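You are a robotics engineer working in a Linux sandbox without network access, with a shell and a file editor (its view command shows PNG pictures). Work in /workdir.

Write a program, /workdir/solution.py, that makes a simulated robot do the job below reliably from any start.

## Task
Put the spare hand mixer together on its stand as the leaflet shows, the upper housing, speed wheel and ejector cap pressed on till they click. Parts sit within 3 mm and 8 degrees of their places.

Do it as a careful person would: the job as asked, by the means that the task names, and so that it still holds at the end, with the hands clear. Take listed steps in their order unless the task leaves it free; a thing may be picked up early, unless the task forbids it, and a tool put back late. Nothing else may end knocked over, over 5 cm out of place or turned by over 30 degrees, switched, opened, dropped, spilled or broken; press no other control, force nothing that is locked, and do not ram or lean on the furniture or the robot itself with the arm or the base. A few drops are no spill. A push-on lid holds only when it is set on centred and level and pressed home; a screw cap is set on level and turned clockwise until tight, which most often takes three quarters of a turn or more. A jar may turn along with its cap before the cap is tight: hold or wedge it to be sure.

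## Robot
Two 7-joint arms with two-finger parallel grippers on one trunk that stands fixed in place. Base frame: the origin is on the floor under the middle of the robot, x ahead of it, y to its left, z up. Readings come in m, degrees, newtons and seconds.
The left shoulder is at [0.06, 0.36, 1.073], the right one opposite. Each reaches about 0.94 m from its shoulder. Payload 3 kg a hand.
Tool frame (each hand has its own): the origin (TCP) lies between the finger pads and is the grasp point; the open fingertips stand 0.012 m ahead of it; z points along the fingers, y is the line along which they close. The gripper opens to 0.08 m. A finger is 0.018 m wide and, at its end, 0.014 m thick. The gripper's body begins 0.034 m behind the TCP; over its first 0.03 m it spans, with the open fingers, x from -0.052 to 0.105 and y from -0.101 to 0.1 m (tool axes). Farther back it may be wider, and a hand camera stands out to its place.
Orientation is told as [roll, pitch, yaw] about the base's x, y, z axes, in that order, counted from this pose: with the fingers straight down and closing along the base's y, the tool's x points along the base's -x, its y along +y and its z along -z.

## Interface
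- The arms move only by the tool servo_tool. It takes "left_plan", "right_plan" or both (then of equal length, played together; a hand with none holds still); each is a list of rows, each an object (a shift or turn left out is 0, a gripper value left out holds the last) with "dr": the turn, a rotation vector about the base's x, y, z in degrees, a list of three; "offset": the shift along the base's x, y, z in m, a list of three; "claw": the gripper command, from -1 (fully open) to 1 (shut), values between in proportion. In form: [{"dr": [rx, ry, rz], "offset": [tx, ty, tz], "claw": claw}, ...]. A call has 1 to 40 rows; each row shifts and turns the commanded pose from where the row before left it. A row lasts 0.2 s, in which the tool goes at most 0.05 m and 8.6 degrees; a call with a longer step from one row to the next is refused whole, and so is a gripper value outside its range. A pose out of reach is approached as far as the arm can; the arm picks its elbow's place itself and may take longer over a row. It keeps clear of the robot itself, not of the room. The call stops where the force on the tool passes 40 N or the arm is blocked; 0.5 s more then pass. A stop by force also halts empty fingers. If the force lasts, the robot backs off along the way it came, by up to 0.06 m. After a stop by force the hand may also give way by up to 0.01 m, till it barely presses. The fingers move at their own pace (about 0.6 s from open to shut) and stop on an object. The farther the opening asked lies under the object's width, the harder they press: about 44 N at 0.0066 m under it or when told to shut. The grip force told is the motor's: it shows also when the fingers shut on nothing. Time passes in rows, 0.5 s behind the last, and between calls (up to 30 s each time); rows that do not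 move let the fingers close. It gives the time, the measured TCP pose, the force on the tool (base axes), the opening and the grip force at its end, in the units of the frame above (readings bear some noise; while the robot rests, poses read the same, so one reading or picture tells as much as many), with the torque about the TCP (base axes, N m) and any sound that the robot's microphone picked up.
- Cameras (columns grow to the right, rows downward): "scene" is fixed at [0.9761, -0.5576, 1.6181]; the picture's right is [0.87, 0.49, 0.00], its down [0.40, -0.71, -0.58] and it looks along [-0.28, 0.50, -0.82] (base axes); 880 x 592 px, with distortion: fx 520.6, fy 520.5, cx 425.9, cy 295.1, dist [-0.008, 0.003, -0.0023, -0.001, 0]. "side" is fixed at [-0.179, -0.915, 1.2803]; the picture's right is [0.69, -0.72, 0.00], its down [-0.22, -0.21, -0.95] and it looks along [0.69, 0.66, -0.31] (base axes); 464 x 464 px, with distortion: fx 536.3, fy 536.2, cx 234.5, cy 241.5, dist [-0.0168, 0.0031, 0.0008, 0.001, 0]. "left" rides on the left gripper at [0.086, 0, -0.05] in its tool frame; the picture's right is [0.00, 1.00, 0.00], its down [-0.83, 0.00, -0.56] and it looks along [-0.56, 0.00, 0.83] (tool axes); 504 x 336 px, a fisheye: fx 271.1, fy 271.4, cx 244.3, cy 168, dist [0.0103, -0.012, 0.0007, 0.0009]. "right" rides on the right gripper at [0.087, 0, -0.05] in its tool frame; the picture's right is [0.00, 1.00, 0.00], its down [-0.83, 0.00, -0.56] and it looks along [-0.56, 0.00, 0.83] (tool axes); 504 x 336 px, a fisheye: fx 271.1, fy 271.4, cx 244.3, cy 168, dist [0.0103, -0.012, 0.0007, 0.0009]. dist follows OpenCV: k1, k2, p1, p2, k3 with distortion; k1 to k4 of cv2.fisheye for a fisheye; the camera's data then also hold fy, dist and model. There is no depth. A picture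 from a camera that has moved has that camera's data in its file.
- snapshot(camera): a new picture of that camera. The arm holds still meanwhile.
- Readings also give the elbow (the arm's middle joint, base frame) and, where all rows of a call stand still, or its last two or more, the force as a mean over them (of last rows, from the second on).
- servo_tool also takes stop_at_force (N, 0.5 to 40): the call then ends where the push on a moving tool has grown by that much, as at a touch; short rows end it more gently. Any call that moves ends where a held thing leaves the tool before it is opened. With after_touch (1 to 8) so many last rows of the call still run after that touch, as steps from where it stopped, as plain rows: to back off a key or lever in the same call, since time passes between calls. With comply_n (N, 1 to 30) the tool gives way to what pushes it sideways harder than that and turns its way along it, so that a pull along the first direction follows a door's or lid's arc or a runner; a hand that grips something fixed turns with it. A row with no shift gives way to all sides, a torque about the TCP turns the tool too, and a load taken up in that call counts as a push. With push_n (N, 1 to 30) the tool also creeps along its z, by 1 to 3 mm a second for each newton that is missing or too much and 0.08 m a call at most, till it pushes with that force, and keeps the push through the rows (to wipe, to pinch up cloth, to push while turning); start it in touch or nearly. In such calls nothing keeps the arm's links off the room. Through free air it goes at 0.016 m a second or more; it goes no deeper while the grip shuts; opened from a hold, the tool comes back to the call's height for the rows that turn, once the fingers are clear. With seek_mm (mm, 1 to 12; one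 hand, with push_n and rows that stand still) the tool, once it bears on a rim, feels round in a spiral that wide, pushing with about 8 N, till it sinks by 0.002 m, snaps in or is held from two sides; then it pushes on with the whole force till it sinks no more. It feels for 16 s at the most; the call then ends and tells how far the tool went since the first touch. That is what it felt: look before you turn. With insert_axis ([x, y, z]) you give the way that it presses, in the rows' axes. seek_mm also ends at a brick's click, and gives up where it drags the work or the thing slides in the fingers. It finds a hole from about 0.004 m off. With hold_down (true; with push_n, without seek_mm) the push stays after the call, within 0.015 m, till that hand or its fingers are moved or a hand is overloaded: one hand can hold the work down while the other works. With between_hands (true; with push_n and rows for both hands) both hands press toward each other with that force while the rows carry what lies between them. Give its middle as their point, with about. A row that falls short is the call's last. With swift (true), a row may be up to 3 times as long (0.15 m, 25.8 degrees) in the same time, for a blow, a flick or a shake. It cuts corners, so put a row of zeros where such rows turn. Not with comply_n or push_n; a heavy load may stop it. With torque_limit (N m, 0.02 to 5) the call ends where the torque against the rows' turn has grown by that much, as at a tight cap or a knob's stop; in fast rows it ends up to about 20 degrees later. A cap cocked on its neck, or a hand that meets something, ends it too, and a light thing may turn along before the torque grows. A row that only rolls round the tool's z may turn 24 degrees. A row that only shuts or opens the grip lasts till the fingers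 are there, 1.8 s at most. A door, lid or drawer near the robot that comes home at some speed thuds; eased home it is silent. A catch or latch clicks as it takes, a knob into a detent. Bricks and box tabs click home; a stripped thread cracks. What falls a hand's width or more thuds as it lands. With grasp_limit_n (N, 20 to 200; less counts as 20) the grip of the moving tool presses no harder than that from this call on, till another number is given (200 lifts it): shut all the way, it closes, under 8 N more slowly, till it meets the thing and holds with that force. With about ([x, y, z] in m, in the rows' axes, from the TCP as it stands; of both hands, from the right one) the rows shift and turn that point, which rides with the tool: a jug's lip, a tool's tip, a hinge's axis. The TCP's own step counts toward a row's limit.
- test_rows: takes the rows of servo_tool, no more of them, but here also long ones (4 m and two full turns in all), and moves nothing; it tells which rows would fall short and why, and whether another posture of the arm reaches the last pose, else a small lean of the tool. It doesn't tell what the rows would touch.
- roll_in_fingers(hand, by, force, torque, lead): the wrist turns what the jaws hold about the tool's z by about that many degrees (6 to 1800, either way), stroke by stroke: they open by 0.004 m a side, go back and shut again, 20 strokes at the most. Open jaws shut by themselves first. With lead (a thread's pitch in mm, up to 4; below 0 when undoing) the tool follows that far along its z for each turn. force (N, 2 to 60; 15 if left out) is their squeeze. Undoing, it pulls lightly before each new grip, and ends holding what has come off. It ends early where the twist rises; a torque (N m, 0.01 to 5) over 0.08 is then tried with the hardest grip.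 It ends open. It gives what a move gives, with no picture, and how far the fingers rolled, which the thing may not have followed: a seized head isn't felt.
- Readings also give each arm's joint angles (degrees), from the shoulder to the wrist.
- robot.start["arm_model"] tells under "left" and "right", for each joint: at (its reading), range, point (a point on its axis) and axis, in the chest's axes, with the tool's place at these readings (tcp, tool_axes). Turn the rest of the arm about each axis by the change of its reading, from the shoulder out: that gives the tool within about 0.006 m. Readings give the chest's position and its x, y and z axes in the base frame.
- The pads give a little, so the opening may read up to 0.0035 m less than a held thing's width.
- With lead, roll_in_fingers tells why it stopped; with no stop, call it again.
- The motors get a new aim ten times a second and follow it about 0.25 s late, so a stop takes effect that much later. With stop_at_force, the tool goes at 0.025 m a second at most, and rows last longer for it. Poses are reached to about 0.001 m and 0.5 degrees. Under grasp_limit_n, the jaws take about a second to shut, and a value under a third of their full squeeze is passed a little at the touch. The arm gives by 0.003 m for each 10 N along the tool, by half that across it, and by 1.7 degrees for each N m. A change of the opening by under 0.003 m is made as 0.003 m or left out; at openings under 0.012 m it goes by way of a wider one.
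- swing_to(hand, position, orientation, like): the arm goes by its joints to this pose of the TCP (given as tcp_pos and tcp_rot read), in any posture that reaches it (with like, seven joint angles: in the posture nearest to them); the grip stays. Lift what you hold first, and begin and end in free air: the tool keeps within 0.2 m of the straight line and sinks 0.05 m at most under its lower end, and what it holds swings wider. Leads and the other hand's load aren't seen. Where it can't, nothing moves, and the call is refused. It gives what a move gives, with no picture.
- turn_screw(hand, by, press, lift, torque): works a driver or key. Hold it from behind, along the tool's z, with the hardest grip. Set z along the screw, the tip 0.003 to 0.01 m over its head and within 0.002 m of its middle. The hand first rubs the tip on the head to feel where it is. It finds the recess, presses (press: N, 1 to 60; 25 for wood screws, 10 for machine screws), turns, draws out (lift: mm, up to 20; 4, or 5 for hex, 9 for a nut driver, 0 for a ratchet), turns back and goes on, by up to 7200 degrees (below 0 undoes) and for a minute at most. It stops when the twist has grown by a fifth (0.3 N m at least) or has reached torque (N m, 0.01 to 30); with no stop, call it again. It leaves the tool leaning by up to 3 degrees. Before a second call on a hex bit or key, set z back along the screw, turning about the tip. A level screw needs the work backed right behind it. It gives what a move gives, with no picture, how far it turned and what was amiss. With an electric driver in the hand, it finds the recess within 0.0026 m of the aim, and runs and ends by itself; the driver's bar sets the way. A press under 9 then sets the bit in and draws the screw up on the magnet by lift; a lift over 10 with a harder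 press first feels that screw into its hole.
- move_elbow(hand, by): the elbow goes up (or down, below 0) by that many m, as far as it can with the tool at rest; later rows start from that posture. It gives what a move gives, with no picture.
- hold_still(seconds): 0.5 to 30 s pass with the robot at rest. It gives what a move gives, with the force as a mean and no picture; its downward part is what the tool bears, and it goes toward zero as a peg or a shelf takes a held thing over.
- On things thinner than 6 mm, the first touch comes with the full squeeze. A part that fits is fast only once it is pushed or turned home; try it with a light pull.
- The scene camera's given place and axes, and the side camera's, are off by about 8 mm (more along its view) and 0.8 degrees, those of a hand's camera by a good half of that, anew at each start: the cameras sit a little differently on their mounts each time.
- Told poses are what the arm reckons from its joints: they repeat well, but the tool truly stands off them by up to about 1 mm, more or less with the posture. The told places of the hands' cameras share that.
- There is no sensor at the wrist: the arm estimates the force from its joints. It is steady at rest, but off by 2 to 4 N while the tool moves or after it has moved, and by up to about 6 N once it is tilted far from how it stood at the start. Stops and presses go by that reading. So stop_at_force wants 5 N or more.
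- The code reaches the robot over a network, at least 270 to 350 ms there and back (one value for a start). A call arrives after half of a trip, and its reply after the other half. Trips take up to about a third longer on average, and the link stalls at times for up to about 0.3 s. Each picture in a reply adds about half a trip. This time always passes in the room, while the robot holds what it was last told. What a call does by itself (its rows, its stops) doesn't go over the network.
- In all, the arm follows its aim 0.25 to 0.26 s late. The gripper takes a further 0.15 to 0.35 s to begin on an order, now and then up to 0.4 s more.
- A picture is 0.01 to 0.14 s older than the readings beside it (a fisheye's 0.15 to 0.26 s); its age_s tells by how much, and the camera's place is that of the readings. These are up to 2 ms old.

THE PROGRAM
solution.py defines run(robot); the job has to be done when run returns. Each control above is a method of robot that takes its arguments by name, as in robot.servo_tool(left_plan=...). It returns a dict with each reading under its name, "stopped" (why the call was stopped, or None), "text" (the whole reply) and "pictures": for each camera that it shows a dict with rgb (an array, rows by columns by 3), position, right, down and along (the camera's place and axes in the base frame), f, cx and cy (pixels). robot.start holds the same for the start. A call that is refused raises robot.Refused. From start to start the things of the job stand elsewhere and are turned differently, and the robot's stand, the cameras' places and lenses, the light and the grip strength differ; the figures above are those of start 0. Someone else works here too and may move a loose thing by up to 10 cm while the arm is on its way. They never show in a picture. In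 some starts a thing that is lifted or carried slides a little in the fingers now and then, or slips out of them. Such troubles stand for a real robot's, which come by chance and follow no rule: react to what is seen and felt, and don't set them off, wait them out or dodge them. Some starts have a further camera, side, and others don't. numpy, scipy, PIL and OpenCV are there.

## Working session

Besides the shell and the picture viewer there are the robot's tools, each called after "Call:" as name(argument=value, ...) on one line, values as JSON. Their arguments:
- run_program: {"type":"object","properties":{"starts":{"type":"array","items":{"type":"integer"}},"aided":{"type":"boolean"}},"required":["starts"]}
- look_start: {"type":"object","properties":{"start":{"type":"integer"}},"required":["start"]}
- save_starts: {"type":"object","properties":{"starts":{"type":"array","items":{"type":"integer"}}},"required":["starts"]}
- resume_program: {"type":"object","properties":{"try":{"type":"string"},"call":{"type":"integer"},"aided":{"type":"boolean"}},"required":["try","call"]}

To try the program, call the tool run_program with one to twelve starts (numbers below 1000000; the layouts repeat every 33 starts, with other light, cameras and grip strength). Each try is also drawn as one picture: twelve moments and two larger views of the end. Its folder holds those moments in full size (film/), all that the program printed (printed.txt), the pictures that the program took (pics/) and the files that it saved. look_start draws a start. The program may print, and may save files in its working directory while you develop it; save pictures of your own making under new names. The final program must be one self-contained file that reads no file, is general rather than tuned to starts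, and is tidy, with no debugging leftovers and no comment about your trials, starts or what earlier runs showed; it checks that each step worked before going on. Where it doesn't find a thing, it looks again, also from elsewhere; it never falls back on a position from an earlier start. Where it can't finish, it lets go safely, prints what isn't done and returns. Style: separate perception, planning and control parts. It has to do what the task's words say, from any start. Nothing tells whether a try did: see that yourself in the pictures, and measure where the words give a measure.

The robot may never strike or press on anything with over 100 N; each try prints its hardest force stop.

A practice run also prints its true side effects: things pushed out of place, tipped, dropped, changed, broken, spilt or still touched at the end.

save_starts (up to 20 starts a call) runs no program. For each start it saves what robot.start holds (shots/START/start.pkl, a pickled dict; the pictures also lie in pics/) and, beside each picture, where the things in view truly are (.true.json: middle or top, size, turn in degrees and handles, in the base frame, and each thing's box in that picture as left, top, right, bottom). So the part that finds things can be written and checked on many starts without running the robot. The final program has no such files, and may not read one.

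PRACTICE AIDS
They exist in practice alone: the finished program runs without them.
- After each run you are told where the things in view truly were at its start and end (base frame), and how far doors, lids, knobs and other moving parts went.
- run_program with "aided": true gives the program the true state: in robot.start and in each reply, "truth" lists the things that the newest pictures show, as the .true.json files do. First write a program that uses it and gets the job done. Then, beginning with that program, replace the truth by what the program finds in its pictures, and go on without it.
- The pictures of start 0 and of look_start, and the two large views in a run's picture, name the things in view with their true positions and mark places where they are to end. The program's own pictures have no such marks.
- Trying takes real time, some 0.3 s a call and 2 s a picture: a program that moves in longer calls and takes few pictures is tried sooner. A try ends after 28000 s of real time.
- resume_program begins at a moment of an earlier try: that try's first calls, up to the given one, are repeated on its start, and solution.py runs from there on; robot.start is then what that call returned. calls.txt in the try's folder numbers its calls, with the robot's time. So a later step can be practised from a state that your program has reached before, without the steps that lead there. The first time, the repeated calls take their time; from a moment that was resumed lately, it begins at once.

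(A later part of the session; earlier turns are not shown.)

Call:
run_program(starts=[412,413,414,415,416,417,418,419,420,421,422,423])

```text
start 412: the program ran to its end; ended at 842 s after 340 calls; force stops 0; side effects: none; picture: runs/032_start412/film.png
truly, at the start (base frame, m): lower mixer housing middle [0.677, 0.183, 0.757], turned -99.0 degrees; worm wheel middle [0.802, 0.248, 0.77], turned -78.0 degrees; brush holder middle [0.72, -0.274, 0.758], turned -103.0 degrees; spare beater middle [0.868, 0.308, 0.819], turned -78.0 degrees; worm wheel middle [0.815, 0.189, 0.77], turned -78.0 degrees; brush holder middle [0.601, -0.331, 0.758], turned -78.0 degrees; spare beater middle [0.885, 0.23, 0.819], turned -78.0 degrees; mixer motor middle [0.624, -0.121, 0.758], turned -96.0 degrees; speed switch middle [0.657, -0.332, 0.759], turned -60.0 degrees; ejector yoke middle [0.594, -0.224, 0.752], turned -88.0 degrees; ejector spring middle [0.79, 0.301, 0.756], turned -78.0 degrees; upper mixer housing middle [0.853, -0.35, 0.791], turned -110.0 degrees; speed wheel middle [0.594, -0.284, 0.747], turned -95.0 degrees; ejector cap middle [0.645, -0.404, 0.749], turned -112.0 degrees; mixer stand middle [0.764, -0.106, 0.763], turned -90.0 degrees; drying board middle [0.846, 0.232, 0.756], turned -78.0 degrees
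truly, at the end (base frame, m): lower mixer housing middle [0.765, -0.089, 0.777], turned -90.0 degrees; worm wheel middle [0.747, -0.039, 0.788], turned -108.0 degrees; brush holder middle [0.785, -0.123, 0.782], turned -90.0 degrees; spare beater middle [0.792, -0.208, 0.831], turned -179.0 degrees; worm wheel middle [0.782, -0.039, 0.788], turned -76.0 degrees; brush holder middle [0.746, -0.123, 0.782], turned -90.0 degrees; spare beater middle [0.734, -0.206, 0.831], turned 180.0 degrees; mixer motor middle [0.765, -0.086, 0.782], turned -90.0 degrees; speed switch middle [0.765, -0.163, 0.783], turned -91.0 degrees; ejector yoke middle [0.765, -0.038, 0.81], turned -90.0 degrees; upper mixer housing middle [0.765, -0.089, 0.84], turned -90.0 degrees; speed wheel middle [0.765, -0.069, 0.889], turned -2.0 degrees; ejector cap middle [0.765, -0.033, 0.891], turned 56.0 degrees
Done: the mixer is assembled.

start 413: the program ran to its end; ended at 944 s after 355 calls; force stops 0; side effects: none; picture: runs/032_start413/film.png
truly, at the start (base frame, m): lower mixer housing middle [0.648, 0.178, 0.757], turned -72.0 degrees; worm wheel middle [0.758, 0.28, 0.77], turned -90.0 degrees; brush holder middle [0.666, -0.181, 0.758], turned -70.0 degrees; spare beater middle [0.835, 0.325, 0.819], turned -90.0 degrees; worm wheel middle [0.757, 0.22, 0.77], turned -90.0 degrees; brush holder middle [0.667, -0.315, 0.758], turned -56.0 degrees; spare beater middle [0.834, 0.245, 0.819], turned -90.0 degrees; mixer motor middle [0.641, -0.049, 0.758], turned -91.0 degrees; speed switch middle [0.662, -0.422, 0.759], turned -81.0 degrees; ejector yoke middle [0.622, -0.263, 0.752], turned -98.0 degrees; ejector spring middle [0.758, 0.335, 0.756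], turned -90.0 degrees; upper mixer housing middle [0.866, -0.376, 0.791], turned -90.0 degrees; speed wheel middle [0.595, -0.185, 0.747], turned -129.0 degrees; ejector cap middle [0.789, -0.389, 0.749], turned -57.0 degrees; mixer stand middle [0.764, -0.106, 0.763], turned -90.0 degrees; drying board middle [0.797, 0.255, 0.756], turned -90.0 degrees
truly, at the end (base frame, m): lower mixer housing middle [0.765, -0.09, 0.777], turned -90.0 degrees; worm wheel middle [0.747, -0.04, 0.788], turned -80.0 degrees; brush holder middle [0.745, -0.123, 0.782], turned -91.0 degrees; spare beater middle [0.792, -0.208, 0.831], turned -178.0 degrees; worm wheel middle [0.782, -0.04, 0.788], turned -149.0 degrees; brush holder middle [0.785, -0.123, 0.782], turned -91.0 degrees; spare beater middle [0.736, -0.208, 0.831], turned 179.0 degrees; mixer motor middle [0.765, -0.086, 0.782], turned -90.0 degrees; speed switch middle [0.764, -0.164, 0.783], turned -91.0 degrees; ejector yoke middle [0.764, -0.04, 0.81], turned -90.0 degrees; upper mixer housing middle [0.765, -0.09, 0.84], turned -90.0 degrees; speed wheel middle [0.765, -0.07, 0.889], turned -40.0 degrees; ejector cap middle [0.765, -0.034, 0.891], turned 38.0 degrees
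Done: the mixer is assembled.

start 414: the program ran to its end; ended at 842 s after 337 calls; force stops 0; side effects: none; picture: runs/032_start414/film.png
truly, at the start (base frame, m): lower mixer housing middle [0.634, 0.193, 0.757], turned -104.0 degrees; worm wheel middle [0.796, 0.233, 0.77], turned -78.0 degrees; brush holder middle [0.647, -0.296, 0.758], turned -96.0 degrees; spare beater middle [0.862, 0.293, 0.819], turned -78.0 degrees; worm wheel middle [0.809, 0.174, 0.77], turned -78.0 degrees; brush holder middle [0.6, -0.26, 0.758], turned -109.0 degrees; spare beater middle [0.879, 0.215, 0.819], turned -78.0 degrees; mixer motor middle [0.629, -0.002, 0.758], turned -98.0 degrees; speed switch middle [0.738, -0.504, 0.759], turned -76.0 degrees; ejector yoke middle [0.629, -0.172, 0.752], turned -129.0 degrees; ejector spring middle [0.785, 0.287, 0.756], turned -78.0 degrees; upper mixer housing middle [0.817, -0.38, 0.791], turned -83.0 degrees; speed wheel middle [0.731, -0.268, 0.747], turned -93.0 degrees; ejector cap middle [0.721, -0.393, 0.749], turned -92.0 degrees; mixer stand middle [0.764, -0.106, 0.763], turned -90.0 degrees; drying board middle [0.841, 0.217, 0.756], turned -78.0 degrees
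truly, at the end (base frame, m): lower mixer housing middle [0.765, -0.089, 0.777], turned -90.0 degrees; worm wheel middle [0.782, -0.039, 0.788], turned -90.0 degrees; brush holder middle [0.784, -0.123, 0.782], turned -90.0 degrees; spare beater middle [0.792, -0.208, 0.831], turned -179.0 degrees; worm wheel middle [0.747, -0.039, 0.788], turned -98.0 degrees; brush holder middle [0.746, -0.122, 0.782], turned -91.0 degrees; spare beater middle [0.738, -0.206, 0.831], turned 180.0 degrees; mixer motor middle [0.765, -0.085, 0.782], turned -90.0 degrees; speed switch middle [0.765, -0.163, 0.783], turned -90.0 degrees; ejector yoke middle [0.765, -0.038, 0.81], turned -90.0 degrees; upper mixer housing middle [0.765, -0.089, 0.84], turned -90.0 degrees; speed wheel middle [0.765, -0.069, 0.889], turned -69.0 degrees; ejector cap middle [0.765, -0.033, 0.891], turned 80.0 degrees
Done: the mixer is assembled.

start 415: the program ran to its end; ended at 834 s after 325 calls; force stops 0; side effects: none; picture: runs/032_start415/film.png
truly, at the start (base frame, m): lower mixer housing middle [0.665, 0.171, 0.757], turned -79.0 degrees; worm wheel middle [0.812, 0.23, 0.77], turned -77.0 degrees; brush holder middle [0.616, -0.314, 0.758], turned -60.0 degrees; spare beater middle [0.876, 0.292, 0.819], turned -77.0 degrees; worm wheel middle [0.826, 0.172, 0.77], turned -77.0 degrees; brush holder middle [0.631, -0.262, 0.758], turned -118.0 degrees; spare beater middle [0.895, 0.214, 0.819], turned -77.0 degrees; mixer motor middle [0.619, -0.031, 0.758], turned -89.0 degrees; speed switch middle [0.663, -0.332, 0.759], turned -96.0 degrees; ejector yoke middle [0.607, -0.146, 0.752], turned -94.0 degrees; ejector spring middle [0.799, 0.284, 0.756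], turned -77.0 degrees; upper mixer housing middle [0.831, -0.386, 0.791], turned -94.0 degrees; speed wheel middle [0.692, -0.285, 0.747], turned -62.0 degrees; ejector cap middle [0.646, -0.4, 0.749], turned -95.0 degrees; mixer stand middle [0.764, -0.106, 0.763], turned -90.0 degrees
truly, at the end (base frame, m): lower mixer housing middle [0.765, -0.089, 0.777], turned -90.0 degrees; worm wheel middle [0.783, -0.039, 0.788], turned -93.0 degrees; brush holder middle [0.784, -0.123, 0.782], turned -90.0 degrees; spare beater middle [0.734, -0.209, 0.831], turned 180.0 degrees; worm wheel middle [0.748, -0.039, 0.788], turned -92.0 degrees; brush holder middle [0.746, -0.123, 0.782], turned -88.0 degrees; spare beater middle [0.793, -0.208, 0.831], turned -177.0 degrees; mixer motor middle [0.765, -0.086, 0.782], turned -90.0 degrees; speed switch middle [0.765, -0.163, 0.783], turned -90.0 degrees; ejector yoke middle [0.766, -0.039, 0.81], turned -90.0 degrees; upper mixer housing middle [0.765, -0.089, 0.84], turned -90.0 degrees; speed wheel middle [0.765, -0.069, 0.889], turned 17.0 degrees; ejector cap middle [0.765, -0.033, 0.891], turned 72.0 degrees
Done: the mixer is assembled.

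start 416: the program ran to its end; ended at 851 s after 326 calls; force stops 0; side effects: none; picture: runs/032_start416/film.png
truly, at the start (base frame, m): lower mixer housing middle [0.622, 0.193, 0.757], turned -83.0 degrees; worm wheel middle [0.809, 0.238, 0.77], turned -91.0 degrees; brush holder middle [0.688, -0.275, 0.758], turned -108.0 degrees; spare beater middle [0.887, 0.281, 0.819], turned -91.0 degrees; worm wheel middle [0.807, 0.178, 0.77], turned -91.0 degrees; brush holder middle [0.616, -0.359, 0.758], turned -68.0 degrees; spare beater middle [0.885, 0.201, 0.819], turned -91.0 degrees; mixer motor middle [0.603, -0.097, 0.758], turned -81.0 degrees; speed switch middle [0.691, -0.476, 0.759], turned -88.0 degrees; ejector yoke middle [0.643, -0.196, 0.752], turned -105.0 degrees; ejector spring middle [0.81, 0.293, 0.756], turned -91.0 degrees; upper mixer housing middle [0.834, -0.356, 0.791], turned -119.0 degrees; speed wheel middle [0.664, -0.33, 0.747], turned -121.0 degrees; ejector cap middle [0.602, -0.323, 0.749], turned -126.0 degrees; mixer stand middle [0.764, -0.106, 0.763], turned -90.0 degrees; drying board middle [0.848, 0.212, 0.756], turned -91.0 degrees
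truly, at the end (base frame, m): lower mixer housing middle [0.765, -0.089, 0.777], turned -90.0 degrees; worm wheel middle [0.747, -0.039, 0.788], turned -74.0 degrees; brush holder middle [0.784, -0.123, 0.782], turned -90.0 degrees; spare beater middle [0.736, -0.205, 0.831], turned 180.0 degrees; worm wheel middle [0.783, -0.039, 0.788], turned -136.0 degrees; brush holder middle [0.745, -0.123, 0.782], turned -90.0 degrees; spare beater middle [0.793, -0.208, 0.831], turned -179.0 degrees; mixer motor middle [0.765, -0.086, 0.782], turned -90.0 degrees; speed switch middle [0.765, -0.164, 0.783], turned -90.0 degrees; ejector yoke middle [0.765, -0.04, 0.81], turned -91.0 degrees; upper mixer housing middle [0.765, -0.089, 0.84], turned -90.0 degrees; speed wheel middle [0.765, -0.069, 0.889], turned -28.0 degrees; ejector cap middle [0.765, -0.033, 0.891], turned 34.0 degrees
Done: the mixer is assembled.

start 417: the program ran to its end; ended at 818 s after 311 calls; force stops 0; side effects: none; picture: runs/032_start417/film.png
truly, at the start (base frame, m): lower mixer housing middle [0.628, 0.155, 0.757], turned -101.0 degrees; worm wheel middle [0.814, 0.216, 0.77], turned -83.0 degrees; brush holder middle [0.68, -0.301, 0.758], turned -110.0 degrees; spare beater middle [0.885, 0.27, 0.819], turned -83.0 degrees; worm wheel middle [0.821, 0.157, 0.77], turned -83.0 degrees; brush holder middle [0.625, -0.293, 0.758], turned -85.0 degrees; spare beater middle [0.895, 0.191, 0.819], turned -83.0 degrees; mixer motor middle [0.61, -0.026, 0.758], turned -71.0 degrees; speed switch middle [0.701, -0.354, 0.759], turned -91.0 degrees; ejector yoke middle [0.65, -0.137, 0.752], turned -68.0 degrees; ejector spring middle [0.807, 0.271, 0.756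], turned -83.0 degrees; upper mixer housing middle [0.826, -0.413, 0.791], turned -110.0 degrees; speed wheel middle [0.677, -0.198, 0.747], turned -92.0 degrees; ejector cap middle [0.655, -0.385, 0.749], turned -113.0 degrees; mixer stand middle [0.764, -0.106, 0.763], turned -90.0 degrees
truly, at the end (base frame, m): lower mixer housing middle [0.764, -0.089, 0.777], turned -90.0 degrees; worm wheel middle [0.746, -0.04, 0.788], turned -83.0 degrees; brush holder middle [0.783, -0.122, 0.782], turned -89.0 degrees; spare beater middle [0.792, -0.208, 0.831], turned -180.0 degrees; worm wheel middle [0.781, -0.039, 0.788], turned -51.0 degrees; brush holder middle [0.744, -0.123, 0.782], turned -89.0 degrees; spare beater middle [0.736, -0.208, 0.831], turned 180.0 degrees; mixer motor middle [0.764, -0.086, 0.782], turned -89.0 degrees; speed switch middle [0.765, -0.163, 0.783], turned -89.0 degrees; ejector yoke middle [0.763, -0.039, 0.81], turned -90.0 degrees; upper mixer housing middle [0.764, -0.089, 0.84], turned -90.0 degrees; speed wheel middle [0.764, -0.069, 0.889], turned -12.0 degrees; ejector cap middle [0.764, -0.033, 0.891], turned 56.0 degrees
Done: the mixer is assembled.

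start 418: the program ran to its end; ended at 883 s after 352 calls; force stops 0; side effects: none; picture: runs/032_start418/film.png
truly, at the start (base frame, m): lower mixer housing middle [0.622, 0.17, 0.757], turned -81.0 degrees; worm wheel middle [0.759, 0.19, 0.77], turned -89.0 degrees; brush holder middle [0.644, -0.285, 0.758], turned -121.0 degrees; spare beater middle [0.835, 0.237, 0.819], turned -89.0 degrees; worm wheel middle [0.76, 0.13, 0.77], turned -89.0 degrees; brush holder middle [0.608, -0.284, 0.758], turned -71.0 degrees; spare beater middle [0.837, 0.157, 0.819], turned -89.0 degrees; mixer motor middle [0.634, -0.036, 0.758], turned -111.0 degrees; speed switch middle [0.653, -0.481, 0.759], turned -107.0 degrees; ejector yoke middle [0.617, -0.237, 0.752], turned -58.0 degrees; ejector spring middle [0.758, 0.245, 0.756], turned -89.0 degrees; upper mixer housing middle [0.828, -0.399, 0.791], turned -79.0 degrees; speed wheel middle [0.74, -0.337, 0.747], turned -86.0 degrees; ejector cap middle [0.746, -0.268, 0.749], turned -53.0 degrees; drying board middle [0.8, 0.166, 0.756], turned -89.0 degrees; mixer stand middle [0.764, -0.106, 0.763], turned -90.0 degrees
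truly, at the end (base frame, m): lower mixer housing middle [0.764, -0.089, 0.777], turned -90.0 degrees; worm wheel middle [0.782, -0.039, 0.788], turned -104.0 degrees; brush holder middle [0.784, -0.122, 0.782], turned -90.0 degrees; spare beater middle [0.736, -0.208, 0.831], turned 180.0 degrees; worm wheel middle [0.747, -0.039, 0.788], turned -133.0 degrees; brush holder middle [0.745, -0.122, 0.782], turned -89.0 degrees; spare beater middle [0.795, -0.208, 0.831], turned 179.0 degrees; mixer motor middle [0.765, -0.086, 0.782], turned -90.0 degrees; speed switch middle [0.764, -0.163, 0.783], turned -90.0 degrees; ejector yoke middle [0.765, -0.038, 0.81], turned -90.0 degrees; ejector spring middle [0.765, -0.038, 0.815], turned -90.0 degrees; upper mixer housing middle [0.764, -0.089, 0.84], turned -90.0 degrees; speed wheel middle [0.764, -0.069, 0.889], turned 2.0 degrees; ejector cap middle [0.764, -0.033, 0.891], turned -55.0 degrees
Done: the mixer is assembled.

start 419: the program ran to its end; ended at 957 s after 379 calls; force stops 0; side effects: none; picture: runs/032_start419/film.png
truly, at the start (base frame, m): lower mixer housing middle [0.704, 0.206, 0.757], turned -98.0 degrees; worm wheel middle [0.82, 0.255, 0.77], turned -89.0 degrees; brush holder middle [0.733, -0.274, 0.758], turned -76.0 degrees; spare beater middle [0.897, 0.3, 0.819], turned -89.0 degrees; worm wheel middle [0.821, 0.195, 0.77], turned -89.0 degrees; brush holder middle [0.682, -0.354, 0.758], turned -117.0 degrees; spare beater middle [0.898, 0.22, 0.819], turned -89.0 degrees; mixer motor middle [0.625, -0.077, 0.758], turned -96.0 degrees; speed switch middle [0.711, -0.473, 0.759], turned -66.0 degrees; ejector yoke middle [0.626, -0.212, 0.752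], turned -61.0 degrees; ejector spring middle [0.82, 0.31, 0.756], turned -89.0 degrees; upper mixer housing middle [0.827, -0.418, 0.791], turned -114.0 degrees; speed wheel middle [0.68, -0.295, 0.747], turned -117.0 degrees; ejector cap middle [0.696, -0.432, 0.749], turned -64.0 degrees; mixer stand middle [0.764, -0.106, 0.763], turned -90.0 degrees; drying board middle [0.861, 0.23, 0.756], turned -89.0 degrees
truly, at the end (base frame, m): lower mixer housing middle [0.765, -0.089, 0.777], turned -90.0 degrees; worm wheel middle [0.747, -0.039, 0.788], turned -77.0 degrees; brush holder middle [0.745, -0.123, 0.782], turned -90.0 degrees; spare beater middle [0.737, -0.206, 0.831], turned 180.0 degrees; worm wheel middle [0.782, -0.039, 0.788], turned -51.0 degrees; brush holder middle [0.785, -0.122, 0.782], turned -90.0 degrees; spare beater middle [0.792, -0.208, 0.831], turned -178.0 degrees; mixer motor middle [0.765, -0.086, 0.782], turned -90.0 degrees; speed switch middle [0.765, -0.163, 0.783], turned 90.0 degrees; ejector yoke middle [0.766, -0.039, 0.81], turned -90.0 degrees; upper mixer housing middle [0.765, -0.089, 0.84], turned -90.0 degrees; speed wheel middle [0.765, -0.069, 0.889], turned -28.0 degrees; ejector cap middle [0.765, -0.033, 0.891], turned 102.0 degrees
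Done: the mixer is assembled.

start 420: the program ran to its end; ended at 1270 s after 494 calls; force stops 0; side effects: none; picture: runs/032_start420/film.png
truly, at the start (base frame, m): lower mixer housing middle [0.612, 0.173, 0.757], turned -85.0 degrees; worm wheel middle [0.789, 0.218, 0.77], turned -65.0 degrees; brush holder middle [0.729, -0.355, 0.758], turned -96.0 degrees; spare beater middle [0.84, 0.291, 0.819], turned -65.0 degrees; worm wheel middle [0.814, 0.164, 0.77], turned -65.0 degrees; brush holder middle [0.65, -0.376, 0.758], turned -62.0 degrees; spare beater middle [0.874, 0.219, 0.819], turned -65.0 degrees; mixer motor middle [0.59, -0.067, 0.758], turned -89.0 degrees; speed switch middle [0.645, -0.33, 0.759], turned -73.0 degrees; ejector yoke middle [0.645, -0.227, 0.752], turned -129.0 degrees; ejector spring middle [0.766, 0.268, 0.756], turned -65.0 degrees; upper mixer housing middle [0.824, -0.384, 0.791], turned -85.0 degrees; speed wheel middle [0.687, -0.313, 0.747], turned -89.0 degrees; ejector cap middle [0.743, -0.439, 0.749], turned -128.0 degrees; mixer stand middle [0.764, -0.106, 0.763], turned -90.0 degrees
truly, at the end (base frame, m): lower mixer housing middle [0.765, -0.09, 0.777], turned -90.0 degrees; worm wheel middle [0.748, -0.04, 0.788], turned -74.0 degrees; brush holder middle [0.745, -0.124, 0.782], turned 90.0 degrees; spare beater middle [0.792, -0.208, 0.831], turned -95.0 degrees; worm wheel middle [0.783, -0.04, 0.788], turned -48.0 degrees; brush holder middle [0.784, -0.124, 0.782], turned -90.0 degrees; spare beater middle [0.736, -0.208, 0.831], turned 90.0 degrees; mixer motor middle [0.766, -0.087, 0.782], turned -90.0 degrees; speed switch middle [0.765, -0.164, 0.783],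 turned -91.0 degrees; ejector yoke middle [0.765, -0.041, 0.81], turned -90.0 degrees; upper mixer housing middle [0.765, -0.09, 0.84], turned -90.0 degrees; speed wheel middle [0.765, -0.07, 0.889], turned -2.0 degrees; ejector cap middle [0.765, -0.034, 0.891], turned 36.0 degrees
Setback: the fingers shut to 29.3 mm on the beater, not 45.0 mm.
Setback: the beater does not go home.
Done: the mixer is assembled.

start 421: the program ran to its end; ended at 899 s after 326 calls; force stops 0; side effects: none; picture: runs/032_start421/film.png
truly, at the start (base frame, m): lower mixer housing middle [0.615, 0.11, 0.757], turned -94.0 degrees; worm wheel middle [0.766, 0.225, 0.77], turned -83.0 degrees; brush holder middle [0.676, -0.215, 0.758], turned -85.0 degrees; spare beater middle [0.837, 0.279, 0.819], turned -83.0 degrees; worm wheel middle [0.773, 0.165, 0.77], turned -83.0 degrees; brush holder middle [0.733, -0.353, 0.758], turned -83.0 degrees; spare beater middle [0.846, 0.199, 0.819], turned -83.0 degrees; mixer motor middle [0.647, -0.105, 0.758], turned -82.0 degrees; speed switch middle [0.653, -0.435, 0.759], turned -64.0 degrees; ejector yoke middle [0.596, -0.216, 0.752], turned -96.0 degrees; ejector spring middle [0.759, 0.279, 0.756], turned -83.0 degrees; upper mixer housing middle [0.908, -0.395, 0.791], turned -128.0 degrees; speed wheel middle [0.703, -0.287, 0.747], turned -118.0 degrees; ejector cap middle [0.782, -0.399, 0.749], turned -72.0 degrees; mixer stand middle [0.764, -0.106, 0.763], turned -90.0 degrees; drying board middle [0.808, 0.205, 0.756], turned -83.0 degrees
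truly, at the end (base frame, m): lower mixer housing middle [0.765, -0.09, 0.777], turned -90.0 degrees; worm wheel middle [0.747, -0.04, 0.788], turned -81.0 degrees; brush holder middle [0.745, -0.124, 0.782], turned -89.0 degrees; spare beater middle [0.789, -0.208, 0.831], turned -91.0 degrees; worm wheel middle [0.782, -0.04, 0.788], turned -72.0 degrees; brush holder middle [0.784, -0.124, 0.782], turned -90.0 degrees; spare beater middle [0.737, -0.208, 0.831], turned -179.0 degrees; mixer motor middle [0.764, -0.087, 0.782], turned -90.0 degrees; speed switch middle [0.765, -0.164, 0.783], turned -90.0 degrees; ejector yoke middle [0.765, -0.04, 0.81], turned -90.0 degrees; ejector spring middle [0.765, -0.04, 0.815], turned -83.0 degrees; upper mixer housing middle [0.765, -0.09, 0.84], turned -90.0 degrees; speed wheel middle [0.765, -0.07, 0.889], turned -42.0 degrees; ejector cap middle [0.764, -0.034, 0.891], turned 51.0 degrees
Setback: the worm wheel has slipped out.
Done: the mixer is assembled.

start 422: the program ran to its end; ended at 1022 s after 382 calls; force stops 0; side effects: none; picture: runs/032_start422/film.png
truly, at the start (base frame, m): lower mixer housing middle [0.633, 0.126, 0.757], turned -81.0 degrees; worm wheel middle [0.809, 0.281, 0.77], turned -111.0 degrees; brush holder middle [0.683, -0.339, 0.758], turned -108.0 degrees; spare beater middle [0.897, 0.296, 0.819], turned -111.0 degrees; worm wheel middle [0.788, 0.225, 0.77], turned -111.0 degrees; brush holder middle [0.742, -0.344, 0.758], turned -72.0 degrees; spare beater middle [0.869, 0.221, 0.819], turned -111.0 degrees; mixer motor middle [0.651, -0.092, 0.758], turned -105.0 degrees; speed switch middle [0.671, -0.422, 0.759], turned -55.0 degrees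; ejector yoke middle [0.717, -0.268, 0.752], turned -79.0 degrees; ejector spring middle [0.829, 0.333, 0.756], turned -111.0 degrees; upper mixer housing middle [0.832, -0.355, 0.791], turned -78.0 degrees; speed wheel middle [0.636, -0.317, 0.747], turned -108.0 degrees; ejector cap middle [0.735, -0.423, 0.749], turned -76.0 degrees; drying board middle [0.838, 0.244, 0.756], turned -111.0 degrees; mixer stand middle [0.764, -0.106, 0.763], turned -90.0 degrees
truly, at the end (base frame, m): lower mixer housing middle [0.765, -0.089, 0.777], turned -90.0 degrees; worm wheel middle [0.748, -0.04, 0.788], turned -80.0 degrees; brush holder middle [0.785, -0.123, 0.782], turned -90.0 degrees; spare beater middle [0.792, -0.21, 0.831], turned 180.0 degrees; worm wheel middle [0.782, -0.039, 0.788], turned -150.0 degrees; brush holder middle [0.746, -0.123, 0.782], turned 90.0 degrees; spare beater middle [0.736, -0.207, 0.831], turned 180.0 degrees; mixer motor middle [0.765, -0.086, 0.782], turned -89.0 degrees; speed switch middle [0.765, -0.163, 0.783], turned -90.0 degrees; ejector yoke middle [0.765, -0.04, 0.81], turned -90.0 degrees; upper mixer housing middle [0.765, -0.089, 0.84], turned -90.0 degrees; speed wheel middle [0.765, -0.069, 0.889], turned -14.0 degrees; ejector cap middle [0.765, -0.033, 0.891], turned 97.0 degrees
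Setback: the speed switch has slipped out.
Done: the mixer is assembled.

start 423: the program ran to its end; ended at 858 s after 328 calls; force stops 0; side effects: none; picture: runs/032_start423/film.png
truly, at the start (base frame, m): lower mixer housing middle [0.652, 0.142, 0.757], turned -74.0 degrees; worm wheel middle [0.831, 0.218, 0.77], turned -84.0 degrees; brush holder middle [0.684, -0.33, 0.758], turned -114.0 degrees; spare beater middle [0.903, 0.271, 0.819], turned -84.0 degrees; worm wheel middle [0.838, 0.158, 0.77], turned -84.0 degrees; brush holder middle [0.682, -0.28, 0.758], turned -62.0 degrees; spare beater middle [0.911, 0.191, 0.819], turned -84.0 degrees; mixer motor middle [0.63, -0.127, 0.758], turned -89.0 degrees; speed switch middle [0.642, -0.453, 0.759], turned -77.0 degrees; ejector yoke middle [0.636, -0.225, 0.752], turned -97.0 degrees; ejector spring middle [0.825, 0.272, 0.756], turned -84.0 degrees; upper mixer housing middle [0.809, -0.395, 0.791], turned -100.0 degrees; speed wheel middle [0.719, -0.332, 0.747], turned -90.0 degrees; ejector cap middle [0.591, -0.341, 0.749], turned -110.0 degrees; drying board middle [0.873, 0.197, 0.756], turned -84.0 degrees; mixer stand middle [0.764, -0.106, 0.763], turned -90.0 degrees
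truly, at the end (base frame, m): lower mixer housing middle [0.765, -0.089, 0.777], turned -90.0 degrees; worm wheel middle [0.782, -0.04, 0.788], turned -98.0 degrees; brush holder middle [0.784, -0.123, 0.782], turned -89.0 degrees; spare beater middle [0.792, -0.208, 0.831], turned -180.0 degrees; worm wheel middle [0.747, -0.039, 0.788], turned -72.0 degrees; brush holder middle [0.746, -0.123, 0.782], turned -90.0 degrees; spare beater middle [0.735, -0.209, 0.831], turned -180.0 degrees; mixer motor middle [0.765, -0.086, 0.782], turned -90.0 degrees; speed switch middle [0.765, -0.163, 0.783], turned -90.0 degrees; ejector yoke middle [0.765, -0.04, 0.81], turned -90.0 degrees; upper mixer housing middle [0.765, -0.089, 0.84], turned -90.0 degrees; speed wheel middle [0.765, -0.069, 0.889], turned -5.0 degrees; ejector cap middle [0.765, -0.033, 0.891], turned 57.0 degrees
Done: the mixer is assembled.
```

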